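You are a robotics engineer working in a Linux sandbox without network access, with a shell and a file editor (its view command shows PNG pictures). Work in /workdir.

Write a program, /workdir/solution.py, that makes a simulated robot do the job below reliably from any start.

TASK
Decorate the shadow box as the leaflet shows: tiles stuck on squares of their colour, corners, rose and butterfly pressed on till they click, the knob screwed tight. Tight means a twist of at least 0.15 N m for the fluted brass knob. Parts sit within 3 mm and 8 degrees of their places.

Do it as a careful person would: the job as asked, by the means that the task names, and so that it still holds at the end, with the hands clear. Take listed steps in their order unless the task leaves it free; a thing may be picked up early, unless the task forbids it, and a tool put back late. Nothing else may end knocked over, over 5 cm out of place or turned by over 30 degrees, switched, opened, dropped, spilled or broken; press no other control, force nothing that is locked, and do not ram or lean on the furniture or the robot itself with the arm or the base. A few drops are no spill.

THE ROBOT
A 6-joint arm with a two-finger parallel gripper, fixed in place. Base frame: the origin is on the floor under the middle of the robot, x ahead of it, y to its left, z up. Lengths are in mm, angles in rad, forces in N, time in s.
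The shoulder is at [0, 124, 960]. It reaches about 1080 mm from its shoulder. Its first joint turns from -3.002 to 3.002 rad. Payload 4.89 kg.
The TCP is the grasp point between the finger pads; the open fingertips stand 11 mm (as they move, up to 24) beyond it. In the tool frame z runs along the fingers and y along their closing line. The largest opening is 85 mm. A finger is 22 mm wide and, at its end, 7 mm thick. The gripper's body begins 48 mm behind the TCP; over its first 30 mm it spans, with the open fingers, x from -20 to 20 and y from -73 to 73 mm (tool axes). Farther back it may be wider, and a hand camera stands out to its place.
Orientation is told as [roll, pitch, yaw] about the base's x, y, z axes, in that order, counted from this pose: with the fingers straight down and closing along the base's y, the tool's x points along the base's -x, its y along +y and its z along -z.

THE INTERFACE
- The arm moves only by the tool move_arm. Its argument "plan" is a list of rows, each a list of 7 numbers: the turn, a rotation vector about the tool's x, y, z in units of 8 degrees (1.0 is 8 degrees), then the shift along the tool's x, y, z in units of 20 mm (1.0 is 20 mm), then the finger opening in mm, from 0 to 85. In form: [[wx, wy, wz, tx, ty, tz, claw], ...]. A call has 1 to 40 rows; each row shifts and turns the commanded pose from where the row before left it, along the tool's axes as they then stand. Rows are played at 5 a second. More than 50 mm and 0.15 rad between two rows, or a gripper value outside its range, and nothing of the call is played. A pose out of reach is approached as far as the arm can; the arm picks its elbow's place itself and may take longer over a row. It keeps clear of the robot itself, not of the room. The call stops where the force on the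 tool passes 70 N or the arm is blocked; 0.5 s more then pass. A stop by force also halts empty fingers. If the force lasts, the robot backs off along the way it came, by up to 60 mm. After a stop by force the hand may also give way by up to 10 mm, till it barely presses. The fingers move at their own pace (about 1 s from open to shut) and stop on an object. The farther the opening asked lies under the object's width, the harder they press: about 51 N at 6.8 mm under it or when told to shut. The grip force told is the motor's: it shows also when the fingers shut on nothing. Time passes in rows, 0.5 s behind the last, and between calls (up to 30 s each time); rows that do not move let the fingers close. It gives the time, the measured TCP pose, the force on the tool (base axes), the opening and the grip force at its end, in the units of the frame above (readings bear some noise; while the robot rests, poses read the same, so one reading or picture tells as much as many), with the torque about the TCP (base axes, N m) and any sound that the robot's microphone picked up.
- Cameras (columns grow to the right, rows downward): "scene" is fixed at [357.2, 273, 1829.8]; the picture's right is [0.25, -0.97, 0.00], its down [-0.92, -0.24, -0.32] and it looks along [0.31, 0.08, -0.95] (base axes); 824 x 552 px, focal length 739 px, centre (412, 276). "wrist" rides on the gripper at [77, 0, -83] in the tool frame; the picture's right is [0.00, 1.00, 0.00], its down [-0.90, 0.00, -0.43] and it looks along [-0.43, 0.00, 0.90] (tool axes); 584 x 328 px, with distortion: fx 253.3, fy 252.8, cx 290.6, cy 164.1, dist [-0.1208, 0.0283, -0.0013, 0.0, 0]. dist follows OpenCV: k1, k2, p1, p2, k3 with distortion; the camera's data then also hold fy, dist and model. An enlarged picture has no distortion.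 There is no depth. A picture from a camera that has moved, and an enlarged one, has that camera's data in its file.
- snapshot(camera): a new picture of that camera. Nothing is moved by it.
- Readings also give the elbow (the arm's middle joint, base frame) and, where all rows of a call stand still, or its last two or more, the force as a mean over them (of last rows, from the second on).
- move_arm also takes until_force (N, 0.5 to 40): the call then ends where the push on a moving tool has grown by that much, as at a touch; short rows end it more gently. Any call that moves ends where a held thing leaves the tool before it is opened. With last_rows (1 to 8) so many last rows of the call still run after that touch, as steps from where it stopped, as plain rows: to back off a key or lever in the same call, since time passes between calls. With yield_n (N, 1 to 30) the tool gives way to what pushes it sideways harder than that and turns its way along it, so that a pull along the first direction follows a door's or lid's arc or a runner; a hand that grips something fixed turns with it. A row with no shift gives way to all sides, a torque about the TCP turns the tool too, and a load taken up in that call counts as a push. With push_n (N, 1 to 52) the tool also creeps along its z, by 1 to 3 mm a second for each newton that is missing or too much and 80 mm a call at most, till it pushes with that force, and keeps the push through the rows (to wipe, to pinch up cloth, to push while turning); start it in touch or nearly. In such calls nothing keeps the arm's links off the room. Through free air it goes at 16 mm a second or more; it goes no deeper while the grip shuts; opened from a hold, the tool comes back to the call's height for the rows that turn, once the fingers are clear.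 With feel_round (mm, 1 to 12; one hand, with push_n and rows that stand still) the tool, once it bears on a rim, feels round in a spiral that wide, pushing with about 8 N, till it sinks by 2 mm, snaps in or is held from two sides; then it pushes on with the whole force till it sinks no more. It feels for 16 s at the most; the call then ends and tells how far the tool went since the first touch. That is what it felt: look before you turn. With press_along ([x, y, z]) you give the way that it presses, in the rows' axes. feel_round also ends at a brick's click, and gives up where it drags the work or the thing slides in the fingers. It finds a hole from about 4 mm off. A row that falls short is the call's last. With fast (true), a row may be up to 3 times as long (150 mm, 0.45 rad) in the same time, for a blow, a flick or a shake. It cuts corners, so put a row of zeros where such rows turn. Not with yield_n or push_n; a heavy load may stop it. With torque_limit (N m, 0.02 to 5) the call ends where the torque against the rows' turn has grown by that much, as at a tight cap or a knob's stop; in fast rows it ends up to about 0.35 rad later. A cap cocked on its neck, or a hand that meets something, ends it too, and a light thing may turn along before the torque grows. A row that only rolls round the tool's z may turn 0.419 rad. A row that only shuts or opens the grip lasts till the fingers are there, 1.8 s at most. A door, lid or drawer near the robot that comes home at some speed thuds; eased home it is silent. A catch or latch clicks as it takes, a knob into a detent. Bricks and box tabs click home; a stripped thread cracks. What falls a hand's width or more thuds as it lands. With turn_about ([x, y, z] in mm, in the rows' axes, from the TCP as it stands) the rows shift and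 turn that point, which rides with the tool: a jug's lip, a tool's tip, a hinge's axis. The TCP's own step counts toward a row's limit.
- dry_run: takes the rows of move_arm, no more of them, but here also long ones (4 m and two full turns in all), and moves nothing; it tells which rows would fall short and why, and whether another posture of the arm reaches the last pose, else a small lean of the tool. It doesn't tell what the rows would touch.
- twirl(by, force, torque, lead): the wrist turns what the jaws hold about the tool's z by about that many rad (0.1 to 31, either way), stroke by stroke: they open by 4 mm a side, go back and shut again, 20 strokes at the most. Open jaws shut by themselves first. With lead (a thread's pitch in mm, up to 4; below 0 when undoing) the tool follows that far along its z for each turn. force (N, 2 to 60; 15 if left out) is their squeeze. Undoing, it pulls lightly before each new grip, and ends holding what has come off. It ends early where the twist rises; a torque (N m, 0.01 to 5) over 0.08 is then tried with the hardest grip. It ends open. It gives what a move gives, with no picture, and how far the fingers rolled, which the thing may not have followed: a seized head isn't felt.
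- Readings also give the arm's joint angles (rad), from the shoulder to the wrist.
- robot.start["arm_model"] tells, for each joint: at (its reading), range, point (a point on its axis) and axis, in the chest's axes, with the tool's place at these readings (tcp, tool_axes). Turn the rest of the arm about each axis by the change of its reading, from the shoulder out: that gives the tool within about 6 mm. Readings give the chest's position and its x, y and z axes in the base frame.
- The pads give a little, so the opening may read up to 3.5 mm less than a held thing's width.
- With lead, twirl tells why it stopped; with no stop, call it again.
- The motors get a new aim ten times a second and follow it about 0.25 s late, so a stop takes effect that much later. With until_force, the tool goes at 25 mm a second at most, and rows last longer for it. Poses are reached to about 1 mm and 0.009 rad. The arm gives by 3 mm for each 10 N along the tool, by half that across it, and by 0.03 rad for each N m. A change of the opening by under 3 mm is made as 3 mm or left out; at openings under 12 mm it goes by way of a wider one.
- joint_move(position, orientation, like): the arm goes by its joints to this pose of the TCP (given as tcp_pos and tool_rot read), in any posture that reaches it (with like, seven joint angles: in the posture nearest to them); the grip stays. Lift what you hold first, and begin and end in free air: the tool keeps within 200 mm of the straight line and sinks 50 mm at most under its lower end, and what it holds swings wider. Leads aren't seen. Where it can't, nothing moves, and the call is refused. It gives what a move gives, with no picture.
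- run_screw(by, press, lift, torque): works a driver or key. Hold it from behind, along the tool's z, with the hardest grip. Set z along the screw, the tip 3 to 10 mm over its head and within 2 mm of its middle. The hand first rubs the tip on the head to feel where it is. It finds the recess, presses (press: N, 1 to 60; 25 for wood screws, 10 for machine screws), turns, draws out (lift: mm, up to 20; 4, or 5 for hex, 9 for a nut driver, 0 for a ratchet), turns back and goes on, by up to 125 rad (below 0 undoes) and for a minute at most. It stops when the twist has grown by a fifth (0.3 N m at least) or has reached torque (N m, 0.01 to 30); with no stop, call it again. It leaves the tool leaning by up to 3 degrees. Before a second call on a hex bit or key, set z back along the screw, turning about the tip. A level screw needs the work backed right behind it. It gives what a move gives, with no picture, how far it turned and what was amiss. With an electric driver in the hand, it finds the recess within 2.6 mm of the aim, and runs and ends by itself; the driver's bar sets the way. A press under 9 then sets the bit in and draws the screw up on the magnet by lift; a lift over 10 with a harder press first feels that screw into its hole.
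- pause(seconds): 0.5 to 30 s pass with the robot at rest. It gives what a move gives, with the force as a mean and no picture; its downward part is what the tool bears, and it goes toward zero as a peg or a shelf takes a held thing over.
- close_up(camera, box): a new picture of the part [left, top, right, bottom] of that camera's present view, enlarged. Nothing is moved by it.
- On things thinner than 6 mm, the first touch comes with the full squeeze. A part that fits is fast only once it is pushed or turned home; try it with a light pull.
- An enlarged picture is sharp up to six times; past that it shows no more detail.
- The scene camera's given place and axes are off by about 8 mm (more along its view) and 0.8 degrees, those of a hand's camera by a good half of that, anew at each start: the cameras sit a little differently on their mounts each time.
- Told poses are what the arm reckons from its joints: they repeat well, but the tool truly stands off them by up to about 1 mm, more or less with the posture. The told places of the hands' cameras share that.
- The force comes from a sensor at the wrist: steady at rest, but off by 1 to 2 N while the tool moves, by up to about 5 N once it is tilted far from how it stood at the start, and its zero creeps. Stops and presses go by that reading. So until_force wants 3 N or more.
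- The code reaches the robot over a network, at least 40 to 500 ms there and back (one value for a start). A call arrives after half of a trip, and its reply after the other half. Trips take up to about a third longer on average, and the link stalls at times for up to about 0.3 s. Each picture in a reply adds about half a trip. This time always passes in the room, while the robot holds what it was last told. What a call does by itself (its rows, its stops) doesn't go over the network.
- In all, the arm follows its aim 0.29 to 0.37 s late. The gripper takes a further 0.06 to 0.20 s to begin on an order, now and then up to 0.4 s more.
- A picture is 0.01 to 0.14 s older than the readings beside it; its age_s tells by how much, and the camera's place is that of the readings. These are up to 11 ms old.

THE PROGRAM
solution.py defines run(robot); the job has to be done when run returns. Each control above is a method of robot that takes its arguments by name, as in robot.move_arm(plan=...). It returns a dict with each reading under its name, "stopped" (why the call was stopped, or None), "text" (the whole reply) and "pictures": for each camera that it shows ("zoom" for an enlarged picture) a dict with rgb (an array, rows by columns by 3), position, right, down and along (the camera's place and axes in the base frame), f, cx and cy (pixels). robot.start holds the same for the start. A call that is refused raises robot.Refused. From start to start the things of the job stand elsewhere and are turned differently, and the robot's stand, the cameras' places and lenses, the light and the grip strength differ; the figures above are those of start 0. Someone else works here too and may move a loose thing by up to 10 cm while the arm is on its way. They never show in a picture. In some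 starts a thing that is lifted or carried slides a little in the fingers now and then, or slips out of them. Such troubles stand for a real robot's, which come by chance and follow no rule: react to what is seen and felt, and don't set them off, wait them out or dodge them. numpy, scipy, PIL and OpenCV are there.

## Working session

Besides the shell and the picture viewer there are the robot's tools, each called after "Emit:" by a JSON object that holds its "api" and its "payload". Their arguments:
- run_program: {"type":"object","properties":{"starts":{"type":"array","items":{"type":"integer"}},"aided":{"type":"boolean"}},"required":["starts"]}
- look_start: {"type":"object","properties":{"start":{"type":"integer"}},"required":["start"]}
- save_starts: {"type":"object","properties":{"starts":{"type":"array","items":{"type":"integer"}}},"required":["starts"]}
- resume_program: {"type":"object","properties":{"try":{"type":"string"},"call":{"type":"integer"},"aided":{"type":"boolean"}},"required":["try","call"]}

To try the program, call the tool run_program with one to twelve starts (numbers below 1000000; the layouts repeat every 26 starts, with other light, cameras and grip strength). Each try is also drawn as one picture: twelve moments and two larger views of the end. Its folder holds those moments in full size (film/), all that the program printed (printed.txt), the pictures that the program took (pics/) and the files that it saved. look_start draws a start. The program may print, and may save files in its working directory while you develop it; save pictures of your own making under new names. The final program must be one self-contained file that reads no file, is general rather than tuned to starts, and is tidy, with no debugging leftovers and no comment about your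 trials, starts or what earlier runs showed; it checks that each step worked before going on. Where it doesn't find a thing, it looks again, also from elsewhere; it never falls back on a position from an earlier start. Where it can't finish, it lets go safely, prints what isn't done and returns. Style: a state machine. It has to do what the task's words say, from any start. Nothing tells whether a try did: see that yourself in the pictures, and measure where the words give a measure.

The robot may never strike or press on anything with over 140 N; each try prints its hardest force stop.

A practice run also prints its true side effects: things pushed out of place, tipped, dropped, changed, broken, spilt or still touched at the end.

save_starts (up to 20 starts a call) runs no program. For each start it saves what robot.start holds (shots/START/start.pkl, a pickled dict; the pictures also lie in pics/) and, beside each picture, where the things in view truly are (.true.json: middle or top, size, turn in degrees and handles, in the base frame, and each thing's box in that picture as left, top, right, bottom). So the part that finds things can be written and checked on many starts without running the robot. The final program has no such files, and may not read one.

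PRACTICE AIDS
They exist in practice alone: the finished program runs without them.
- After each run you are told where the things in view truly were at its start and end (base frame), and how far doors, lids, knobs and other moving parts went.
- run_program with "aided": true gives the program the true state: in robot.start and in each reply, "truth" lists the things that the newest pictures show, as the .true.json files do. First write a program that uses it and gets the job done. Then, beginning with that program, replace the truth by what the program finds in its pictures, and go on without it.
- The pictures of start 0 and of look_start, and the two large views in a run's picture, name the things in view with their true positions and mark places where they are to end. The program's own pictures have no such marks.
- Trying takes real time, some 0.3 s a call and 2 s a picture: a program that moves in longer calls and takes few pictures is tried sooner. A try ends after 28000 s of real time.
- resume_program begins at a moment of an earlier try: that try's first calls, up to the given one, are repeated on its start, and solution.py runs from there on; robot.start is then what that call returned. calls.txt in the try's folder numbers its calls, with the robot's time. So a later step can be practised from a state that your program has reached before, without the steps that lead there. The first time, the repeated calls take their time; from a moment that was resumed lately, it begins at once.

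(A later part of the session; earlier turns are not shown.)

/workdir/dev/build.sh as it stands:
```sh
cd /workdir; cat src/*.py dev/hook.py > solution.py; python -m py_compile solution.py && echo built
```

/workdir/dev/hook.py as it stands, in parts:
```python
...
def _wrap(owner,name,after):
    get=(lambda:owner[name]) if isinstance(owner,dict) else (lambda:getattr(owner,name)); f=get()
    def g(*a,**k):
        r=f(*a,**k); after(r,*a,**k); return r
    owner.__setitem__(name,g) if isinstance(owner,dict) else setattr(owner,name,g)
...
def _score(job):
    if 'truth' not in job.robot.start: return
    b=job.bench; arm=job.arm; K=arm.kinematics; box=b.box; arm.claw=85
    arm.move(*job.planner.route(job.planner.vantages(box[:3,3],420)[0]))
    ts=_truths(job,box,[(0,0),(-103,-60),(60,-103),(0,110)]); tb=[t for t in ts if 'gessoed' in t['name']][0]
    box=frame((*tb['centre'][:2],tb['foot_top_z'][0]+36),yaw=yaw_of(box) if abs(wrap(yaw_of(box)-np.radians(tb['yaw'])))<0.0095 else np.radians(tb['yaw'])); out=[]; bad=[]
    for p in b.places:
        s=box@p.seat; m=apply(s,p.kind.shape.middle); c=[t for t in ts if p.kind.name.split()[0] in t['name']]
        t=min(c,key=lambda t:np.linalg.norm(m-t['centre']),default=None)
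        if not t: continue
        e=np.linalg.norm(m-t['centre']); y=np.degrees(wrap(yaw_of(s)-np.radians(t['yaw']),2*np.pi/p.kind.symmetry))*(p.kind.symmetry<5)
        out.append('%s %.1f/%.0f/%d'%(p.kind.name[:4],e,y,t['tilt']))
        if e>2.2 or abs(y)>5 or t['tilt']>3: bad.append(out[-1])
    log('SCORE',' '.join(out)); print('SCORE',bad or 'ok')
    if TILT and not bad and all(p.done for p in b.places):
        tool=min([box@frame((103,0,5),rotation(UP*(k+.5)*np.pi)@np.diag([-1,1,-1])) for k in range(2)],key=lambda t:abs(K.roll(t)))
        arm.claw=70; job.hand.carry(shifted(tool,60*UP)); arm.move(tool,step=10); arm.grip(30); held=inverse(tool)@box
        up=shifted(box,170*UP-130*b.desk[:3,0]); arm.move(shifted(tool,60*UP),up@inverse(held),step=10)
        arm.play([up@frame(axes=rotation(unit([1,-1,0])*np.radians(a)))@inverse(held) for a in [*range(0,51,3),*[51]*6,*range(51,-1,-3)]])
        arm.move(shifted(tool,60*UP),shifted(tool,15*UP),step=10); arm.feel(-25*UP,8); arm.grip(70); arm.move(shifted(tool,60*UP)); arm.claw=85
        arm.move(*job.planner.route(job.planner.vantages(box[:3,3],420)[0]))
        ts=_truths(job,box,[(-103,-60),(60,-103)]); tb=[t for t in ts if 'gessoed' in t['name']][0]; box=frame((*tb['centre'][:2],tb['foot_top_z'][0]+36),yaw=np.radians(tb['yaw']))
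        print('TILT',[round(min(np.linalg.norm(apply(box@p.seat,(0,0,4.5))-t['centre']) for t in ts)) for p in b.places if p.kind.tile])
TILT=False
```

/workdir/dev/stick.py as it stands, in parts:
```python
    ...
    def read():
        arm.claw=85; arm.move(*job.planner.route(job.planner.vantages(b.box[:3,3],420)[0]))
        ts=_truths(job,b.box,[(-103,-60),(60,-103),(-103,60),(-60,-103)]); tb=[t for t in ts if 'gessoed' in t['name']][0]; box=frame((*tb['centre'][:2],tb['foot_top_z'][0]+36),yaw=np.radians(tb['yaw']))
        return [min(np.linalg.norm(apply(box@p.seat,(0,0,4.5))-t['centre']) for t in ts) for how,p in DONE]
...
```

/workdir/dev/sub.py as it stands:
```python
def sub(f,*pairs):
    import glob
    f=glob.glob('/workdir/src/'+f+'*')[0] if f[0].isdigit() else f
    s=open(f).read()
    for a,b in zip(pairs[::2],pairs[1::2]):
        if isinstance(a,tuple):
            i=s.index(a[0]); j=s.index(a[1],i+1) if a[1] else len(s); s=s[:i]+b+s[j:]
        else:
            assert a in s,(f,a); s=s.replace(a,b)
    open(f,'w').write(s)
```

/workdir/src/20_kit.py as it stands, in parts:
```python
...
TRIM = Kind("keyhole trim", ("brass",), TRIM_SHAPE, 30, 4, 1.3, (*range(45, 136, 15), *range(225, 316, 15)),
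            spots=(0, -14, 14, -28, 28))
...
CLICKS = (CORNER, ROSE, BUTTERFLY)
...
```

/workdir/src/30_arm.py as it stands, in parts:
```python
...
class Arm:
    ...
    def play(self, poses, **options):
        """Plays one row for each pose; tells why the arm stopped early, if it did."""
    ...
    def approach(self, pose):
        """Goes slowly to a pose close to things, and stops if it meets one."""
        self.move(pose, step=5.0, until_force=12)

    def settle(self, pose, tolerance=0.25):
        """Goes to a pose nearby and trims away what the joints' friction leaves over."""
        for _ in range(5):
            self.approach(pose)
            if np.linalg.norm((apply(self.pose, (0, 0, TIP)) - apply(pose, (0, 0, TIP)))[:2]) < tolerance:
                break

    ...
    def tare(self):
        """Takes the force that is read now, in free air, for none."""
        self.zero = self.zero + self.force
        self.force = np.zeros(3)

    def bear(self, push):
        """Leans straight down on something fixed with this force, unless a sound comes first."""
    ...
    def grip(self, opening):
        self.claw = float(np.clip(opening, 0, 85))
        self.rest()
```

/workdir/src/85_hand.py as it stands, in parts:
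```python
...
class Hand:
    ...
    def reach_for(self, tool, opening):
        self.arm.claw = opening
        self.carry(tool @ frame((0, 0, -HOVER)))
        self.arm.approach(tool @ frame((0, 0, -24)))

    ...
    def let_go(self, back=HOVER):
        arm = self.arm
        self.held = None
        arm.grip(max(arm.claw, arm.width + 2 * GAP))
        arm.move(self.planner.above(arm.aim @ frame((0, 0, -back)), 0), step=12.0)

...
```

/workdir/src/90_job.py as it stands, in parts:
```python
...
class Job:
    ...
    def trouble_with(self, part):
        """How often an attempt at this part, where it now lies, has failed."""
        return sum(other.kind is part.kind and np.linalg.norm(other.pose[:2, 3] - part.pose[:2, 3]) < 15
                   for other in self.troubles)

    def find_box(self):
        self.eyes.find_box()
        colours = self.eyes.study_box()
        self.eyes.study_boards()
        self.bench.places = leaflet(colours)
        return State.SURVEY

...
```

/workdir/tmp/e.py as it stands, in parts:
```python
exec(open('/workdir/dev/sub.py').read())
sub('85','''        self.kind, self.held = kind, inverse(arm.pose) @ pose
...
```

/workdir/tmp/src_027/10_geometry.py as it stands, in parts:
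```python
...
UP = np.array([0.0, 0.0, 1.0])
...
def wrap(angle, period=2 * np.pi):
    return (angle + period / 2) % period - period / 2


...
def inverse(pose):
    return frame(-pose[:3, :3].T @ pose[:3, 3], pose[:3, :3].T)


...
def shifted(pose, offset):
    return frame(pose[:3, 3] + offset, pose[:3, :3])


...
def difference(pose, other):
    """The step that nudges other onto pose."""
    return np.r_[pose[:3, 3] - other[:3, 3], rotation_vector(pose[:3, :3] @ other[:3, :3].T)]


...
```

```bash
cd /workdir; grep -h "bear 3.5" runs/034*/log.txt | awk '{gsub(/[][]/," "); print $5}' | sort -n | sed -n '1p;20p;$p'; cat src/75_planning.py
```

```text
2.29
2.71
4.51
# ---------------------------------------------------------------- planning moves

GAP = 4.5
HOVER = 45.0
STRAIGHT = 0.2


@lru_cache(maxsize=None)
def grips(kind):
    """Poses of the tool in a part's frame, each with a lift off the ground and a cost; cheapest first."""
    found = []
    rises = (0, 2.5, 5, 7) if kind is KNOB else (0, 1.2, 2.4)
    for closing, lean, spot, rise in product(kind.closings, np.radians(np.arange(-180, 180, 5)), kind.spots, rises):
        if abs(lean) > 1.3 and kind not in (KNOB, ROSE):
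            continue
        y = heading(np.radians(closing))
        z = rotation(y * lean) @ -UP
        x = np.cross(y, z)
        tip = np.array([spot, 0, kind.waist]) + (kind.waist - kind.floor) * z
        if abs(lean) <= 1.3 and kind is not KNOB:
            tip += x * np.sign(x[2]) * min(6, 15 * abs(lean))
            tip[2] = kind.floor + 11 * abs(x[2])
        cost = 10 * abs(lean) + 2 * rise / rises[-1] + 0.05 * abs(spot)
        if kind is TRIM:
            cost += 16 * abs(y[0])
        if kind is BUTTERFLY:
            cost += 4 * y[1] ** 2
            tip[2] += 1.5 * ramp(abs(y[1]), 0.3, 0.5)
        tool = frame(tip - tip_length(kind.width) * z, np.column_stack([x, y, z]))
        found.append((cost, tool, rise))
    return sorted(found, key=lambda grip: grip[0])


def lean_of(held):
    """The angle between the fingers and the axis of a part, from its pose in the tool's frame."""
    return angle_between(held[:3, 2], -UP)


def opening_for(kind, held):
    """How wide the fingers open to go round a part; the trim may be taken askew."""
    skew = np.arcsin(abs(held[1, 0])) if kind is TRIM else 0
    return round((kind.width + 2 * GAP + 14 * np.sin(skew)) / np.cos(skew), 1)


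class Planner:
    """Chooses poses and ways that the arm reaches and that touch nothing."""

    def __init__(self, arm, bench):
        self.arm = arm
        self.kinematics = arm.kinematics
        self.bench = bench
        self.link = ball(52)

    def room(self, tool, terrain, hand):
        """The least room to spare under the hand and the wrist."""
        points, wanted = hand
        links = self.kinematics.links(tool)[:, None] + self.link
        return min((terrain.room(apply(tool, points)) - wanted).min(), terrain.room(links).min())

    def free(self, tool, terrain, hand, margin=6.0):
        return self.kinematics.reaches(tool, margin) and self.room(tool, terrain, hand) >= 0

    def above(self, tool, lift):
        """The pose lifted, and drawn in where the arm would not reach it otherwise."""
        tool = shifted(tool, lift * UP)
        for _ in range(60):
            if self.kinematics.slack(tool) < 2:
                tool = shifted(tool, -2 * self.kinematics.outward(tool[:3, 3]))
        return tool

    def route(self, end, load=NOTHING):
        """Waypoints to a pose: up, across at the lowest safe height, and down."""
        kinematics, start = self.kinematics, self.arm.aim
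        terrain = self.bench.crowded(10)
        np.maximum(terrain.cells, self.bench.desk[2, 3] + BOARD_HEIGHT + KNOB_SHAPE.height, out=terrain.cells)
        hand = np.vstack([hand_points(self.arm.width)[0], hand_points(self.arm.claw)[0], load]), 10.0
        tips = np.array([apply(pose, (0, 0, TIP)) for pose in (start, end)])
        halfway = apply(inverse(self.bench.desk), tips.mean(0))
        front = apply(self.bench.desk, (-70, np.clip(halfway[1], -330, 330), 0))
        for height, detour in sorted(product((55, 70, 90, 115, 150, 200, 260, 330), (0, 1)),
                                     key=lambda option: option[0] + 70 * option[1]):
            heights = np.maximum(tips[:, 2], self.bench.desk[2, 3] + height)
            way = [self.above(pose, lift) for pose, lift in zip((start, end), heights - tips[:, 2])]
            if detour:
                turning = np.r_[front[:2], heights.mean() + TIP]
                way[1:1] = [kinematics.pose(turning, pose[:3, 2], kinematics.roll(pose)) for pose in way]
            legs = (pose for a, b in zip(way, way[1:]) for pose in kinematics.between(a, b, 15))
            if all(kinematics.slack(pose) > 0 and self.room(pose, terrain, hand) >= 0 for pose in legs):
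                return way + [end]
        raise Setback("there is no clear way")

    def vantages(self, point, distance, sides=(0.0,), roll=0.0):
        """Tool poses that show a point to the hand camera, at these places across its picture."""
        kinematics, terrain = self.kinematics, self.bench.crowded(10)
        sight = self.bench.fixed()
        hand = hand_points(self.arm.claw)[0], 22.0
        options = []
        for lean, turn, far in product(np.arange(-0.3, 1.0, 0.1), np.linspace(-2.8, 2.8, 15), (1, 1.3, 1.7)):
            tool = kinematics.pose(point + 150 * UP, unit(np.tan(lean) * kinematics.outward(point) - UP), turn)
            tools = [shifted(tool, point - apply(tool @ MOUNT, far * distance * unit((side / far, -0.18, 1))))
                     for side in sides]
            eyes = np.array([apply(pose, MOUNT[:3, 3]) for pose in tools])
            rays = point + (eyes - point) * np.linspace(0.1, 1, 30)[:, None, None]
            cost = (3 * max(angle_between(eyes.mean(0) - point, UP), 0.3) + abs(lean) + 0.4 * abs(turn - roll)
                    + 2 * (sight.room(rays).min(0) < 8).sum() + 6 * far)
            options.append((cost, tools))
        for _, tools in sorted(options, key=lambda option: option[0]):
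            if all(self.free(tool, terrain, hand) for tool in tools):
                return tools
        raise Setback("there is nowhere to look from")

    def seatings(self, place, held, terrain):
        """The ways round, as poses in the box's frame, in which a part held like this can be put on; best first."""
        kind, found = place.kind, []
        hand = hand_points(kind.width + 2 * GAP)
        for yaw in np.arange(kind.symmetry) * 2 * np.pi / kind.symmetry:
            seat = place.seat @ frame(yaw=yaw)
            tool = self.bench.box @ seat @ inverse(held)
            roll = self.kinematics.roll(tool)
            if abs(roll) < self.kinematics.max_roll - 0.08 and self.free(shifted(tool, 2 * UP), terrain, hand, 10):
                found.append((0.3 * abs(roll), seat))
        return sorted(found, key=lambda option: option[0])

    def grasp(self, part, places):
        """The tool pose in which a part is best taken, if the fingers can get at it."""
        terrains = self.bench.fixed(), self.bench.crowded(3, without=part)
        return self.best_grip(part.kind, part.pose, places, terrains)[1]

    def best_grip(self, kind, pose, places, terrains, best_cost=np.inf):
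        """The cost and the tool pose of the best grip; best is one that also serves to put the part on."""
        fixed, crowded = terrains
        shut = hand_points(kind.width)
        best = None
        for cost, grip, rise in grips(kind):
            if cost >= best_cost:
                break
            tool = shifted(pose @ grip, rise * UP)
            if tool[2, 2] > -0.4 or not self.free(tool, fixed, shut):
                continue
            held = inverse(tool) @ pose
            hand = hand_points(opening_for(kind, held))
            way_in = [tool @ frame((0, 0, -back)) for back in (0, 8, 20, HOVER)]
            cost += 0.3 * abs(self.kinematics.roll(tool)) + 0.5 * angle_between(tool[:3, 2], -UP)
            if cost >= best_cost or not all(self.free(step, fixed, hand) for step in way_in):
                continue
            cost += 2 * max((crowded.room(apply(step, hand[0])) < 0).sum() for step in way_in)
            direct = places if lean_of(held) < STRAIGHT else []
            cost += min((seat[0] for place in direct for seat in self.seatings(place, held, fixed)), default=4)
            camera_beneath = held[0, 2] < 0 and lean_of(held) > 1
            cost += 8 * camera_beneath
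            if cost < best_cost:
                best_cost, best = cost, tool
        return best_cost, best

    def fingertips_on(self, point, step, terrain):
        """The most upright tool pose in which the shut fingertips can touch a point and take it a step along."""
        kinematics, hand = self.kinematics, hand_points(0)
        for lean, side, roll in product(np.arange(0, 1.1, 0.15), (0, 0.7, -0.7), (0, 0.8, -0.8, 1.6, -1.6, 2.4, -2.4)):
            outward = rotation(UP * (side - step[5] / 2)) @ kinematics.outward(point)
            tool = kinematics.pose(point, unit(np.tan(lean) * outward - UP), roll)
            tips = apply(tool, grid([-11, 11], [-7, 7], [tip_length(0)]))
            tool = shifted(tool, point - tips[tips[:, 2] < tips[:, 2].min() + 0.5].mean(0))
            if all(self.free(shifted(slid(tool, point, step * share), up * UP), terrain, hand)
                   for share, up in ((0, 1), (1, 1), (0.5, 1), (0, 20))):
                return tool
        return None

    def ways_out(self, part, obstacles):
        """The steps that would take a part onto open ground where the fingers get at it."""
        kind, crowded = part.kind, self.bench.crowded(2, without=part)
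        some_grips = [(shifted(grip, rise * UP), hand_points(opening_for(kind, inverse(grip))))
                      for _, grip, rise in grips(kind)[::1 + len(grips(kind)) // 120]]
        shifts, turns = np.arange(-75, 76, 15), np.arange(-1.5, 1.6, 0.3) if kind is TRIM else [0]
        steps = grid(shifts, shifts, [0], [0], [0], turns)
        poses = [nudged(part.pose, step) for step in steps]
        return steps[[obstacles.overlap(kind.shape, pose) < 0.05 and self.bench.on_table(pose[:3, 3], 25)
                      and any(self.free(pose @ grip, crowded, hand) for grip, hand in some_grips) for pose in poses]]

    def drag(self, part):
        """How to slide a part toward where the fingers get at it: the tool's pose, the spot touched, its step."""
        kind, obstacles = part.kind, self.bench.crowded(0, without=part)
        toward_robot = np.r_[-150 * self.kinematics.outward(part.pose[:3, 3]), 0, 0, 0]
        goals = np.vstack([self.ways_out(part, obstacles), toward_robot])
        options = []
        for length, spot, way in product((25, 45), (0, -48, 48) if kind is TRIM else (0,), np.radians(ANY_WAY)):
            point, shift = apply(part.pose, (spot, 0, kind.shape.height)), length * heading(way)
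            trailing = np.cross(spot * part.pose[:3, 0], shift)[2] / (spot ** 2 + kind.shape.radius ** 2 / 2)
            step = np.r_[shift, trailing * UP]
            sweep = [slid(part.pose, point, step * share) for share in (0.25, 0.5, 0.75, 1)]
            left = np.linalg.norm((goals - difference(sweep[-1], part.pose)) * (1, 1, 1, 0, 0, 60), axis=1)
            overlap = np.mean([obstacles.overlap(kind.shape, pose) for pose in sweep])
            if overlap < 1 and self.bench.on_table(sweep[-1][:3, 3], 25):
                options.append((np.sort(left)[:12].mean() + 150 * overlap, point, step))
        for _, point, step in sorted(options, key=lambda option: option[0]):
            tool = self.fingertips_on(point, step, obstacles)
            if tool is not None:
                return tool, point, step
        raise Setback(f"the fingers cannot get at the {kind.name}")

    def clear_spots(self, kind, near, terrain):
        """Spots of level ground in easy reach on which a part may be laid, best first."""
        bench, kinematics = self.bench, self.kinematics
        local = grid(np.arange(-120, 81, 12), np.arange(-440, 441, 12), [0])
        spots = apply(bench.desk, local)
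        spots[:, 2] = terrain.height(spots)
        level = terrain.level_round(spots)
        costs = (np.linalg.norm(spots - near, axis=1) + abs(local[:, 0] + 30)
                 + 25 * np.maximum(max(kind.shape.radius + 10, 45) - level, 0))
        return [spots[k] for k in np.argsort(costs)
                if level[k] > kind.width / 2 + 3 and not bench.over_box(spots[k])
                and spots[k, 2] < bench.desk[2, 3] + BOARD_HEIGHT + 1
                and kinematics.slack(kinematics.pose(spots[k] + 40 * UP, -UP, 0)) > 25]

    def resting_place(self, kind, held):
        """A tool pose that lays the held part down upright, else so that it tips upright, else anyhow."""
        kinematics, terrain = self.kinematics, self.bench.crowded(4)
        hand = hand_points(kind.width + 2 * GAP)
        spots = self.clear_spots(kind, (self.arm.pose @ held)[:3, 3], terrain)[:120:3]
        hinge = unit(np.cross(inverse(held)[:3, 2], -UP))
        tilts = (0, 0.15, 1.57) if kind is KNOB else (0, 0.5, 0.9, 1.05, 1.15, 1.25, 1.57)
        for tilt, spot in product(tilts + (lean_of(held),), spots):
            options = []
            for yaw in np.radians(ANY_WAY):
                pose = frame(axes=rotation(UP * yaw) @ rotation(hinge * tilt))
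                under = np.r_[apply(pose, kind.shape.middle)[:2], apply(pose, kind.shape.corners)[:, 2].min()]
                pose = shifted(pose, spot - under)
                tool = pose @ inverse(held)
                if (tool[2, 2] < -0.25 and np.ptp(terrain.height(apply(pose, kind.shape.points))) < 0.1
                        and all(self.free(shifted(tool, up * UP), terrain, hand) for up in (3, HOVER))):
                    options.append((abs(kinematics.roll(tool)) + 5 * pose[:3, 2] @ kinematics.outward(spot), tool))
            if options:
                return min(options, key=lambda option: option[0])[1]
        raise Setback(f"there is no room to lay the {kind.name} down")
```

```bash
cd /workdir; python - <<'EOF'
exec(open('dev/sub.py').read())
sub('90',('        """How often an attempt at this part','    def find_box'),'''        """How often an attempt at this part, as it now lies, has failed."""
        changes = [difference(other.pose, part.pose) for other in self.troubles if other.kind is part.kind]
        if part.kind is TRIM:
            changes = [change for change in changes if abs(wrap(change[5], np.pi)) < 0.2]
        return sum(np.linalg.norm(change[:2]) < 15 for change in changes)

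''')
sub('dev/hook.py',"    if TILT and not bad and all(p.done for p in b.places):\n","""    if TILT and not bad and all(p.done for p in b.places):
        out=[]
        for p,g in _GRIPS.items():
            tool=b.box@g; job.hand.reach_for(tool,p.kind.width+9); arm.settle(shifted(tool,3*UP)); arm.approach(shifted(tool,0.5*UP)); arm.tare(); arm.grip(p.kind.width-3); arm.heard=''
            arm.bear(-3.5) if False else [arm.play([shifted(arm.aim,0.5*UP)]*3) for k in range(9) if arm.force[2]>-1.8]
            out.append('%s %.1f%s'%(p.kind.name[:4],arm.force[2],arm.heard)); arm.bear(2); job.hand.let_go()
        print('PULL',*out)
""","TILT=False","""_GRIPS={}
_wrap(Job,'fasten',lambda r,s:s.part.kind in CLICKS and _GRIPS.__setitem__(s.place,inverse(s.bench.box)@s.last_grip))
TILT=True""")
EOF
grep -n "def wrap" -A3 src/10*; grep -n "def difference" -A4 src/10*; sh dev/build.sh; python -c "import solution"; python -c "print([s%26 for s in (181,182,184,185,186,187,188,189,190,191,192,196)])"
```

```text
27:def wrap(angle, period=2 * np.pi):
28-    return (angle + period / 2) % period - period / 2
29-
30-
81:def difference(pose, other):
82-    """The step that nudges other onto pose."""
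83-    return np.r_[pose[:3, 3] - other[:3, 3], rotation_vector(pose[:3, :3] @ other[:3, :3].T)]
84-
85-
built
[25, 0, 2, 3, 4, 5, 6, 7, 8, 9, 10, 14]
```

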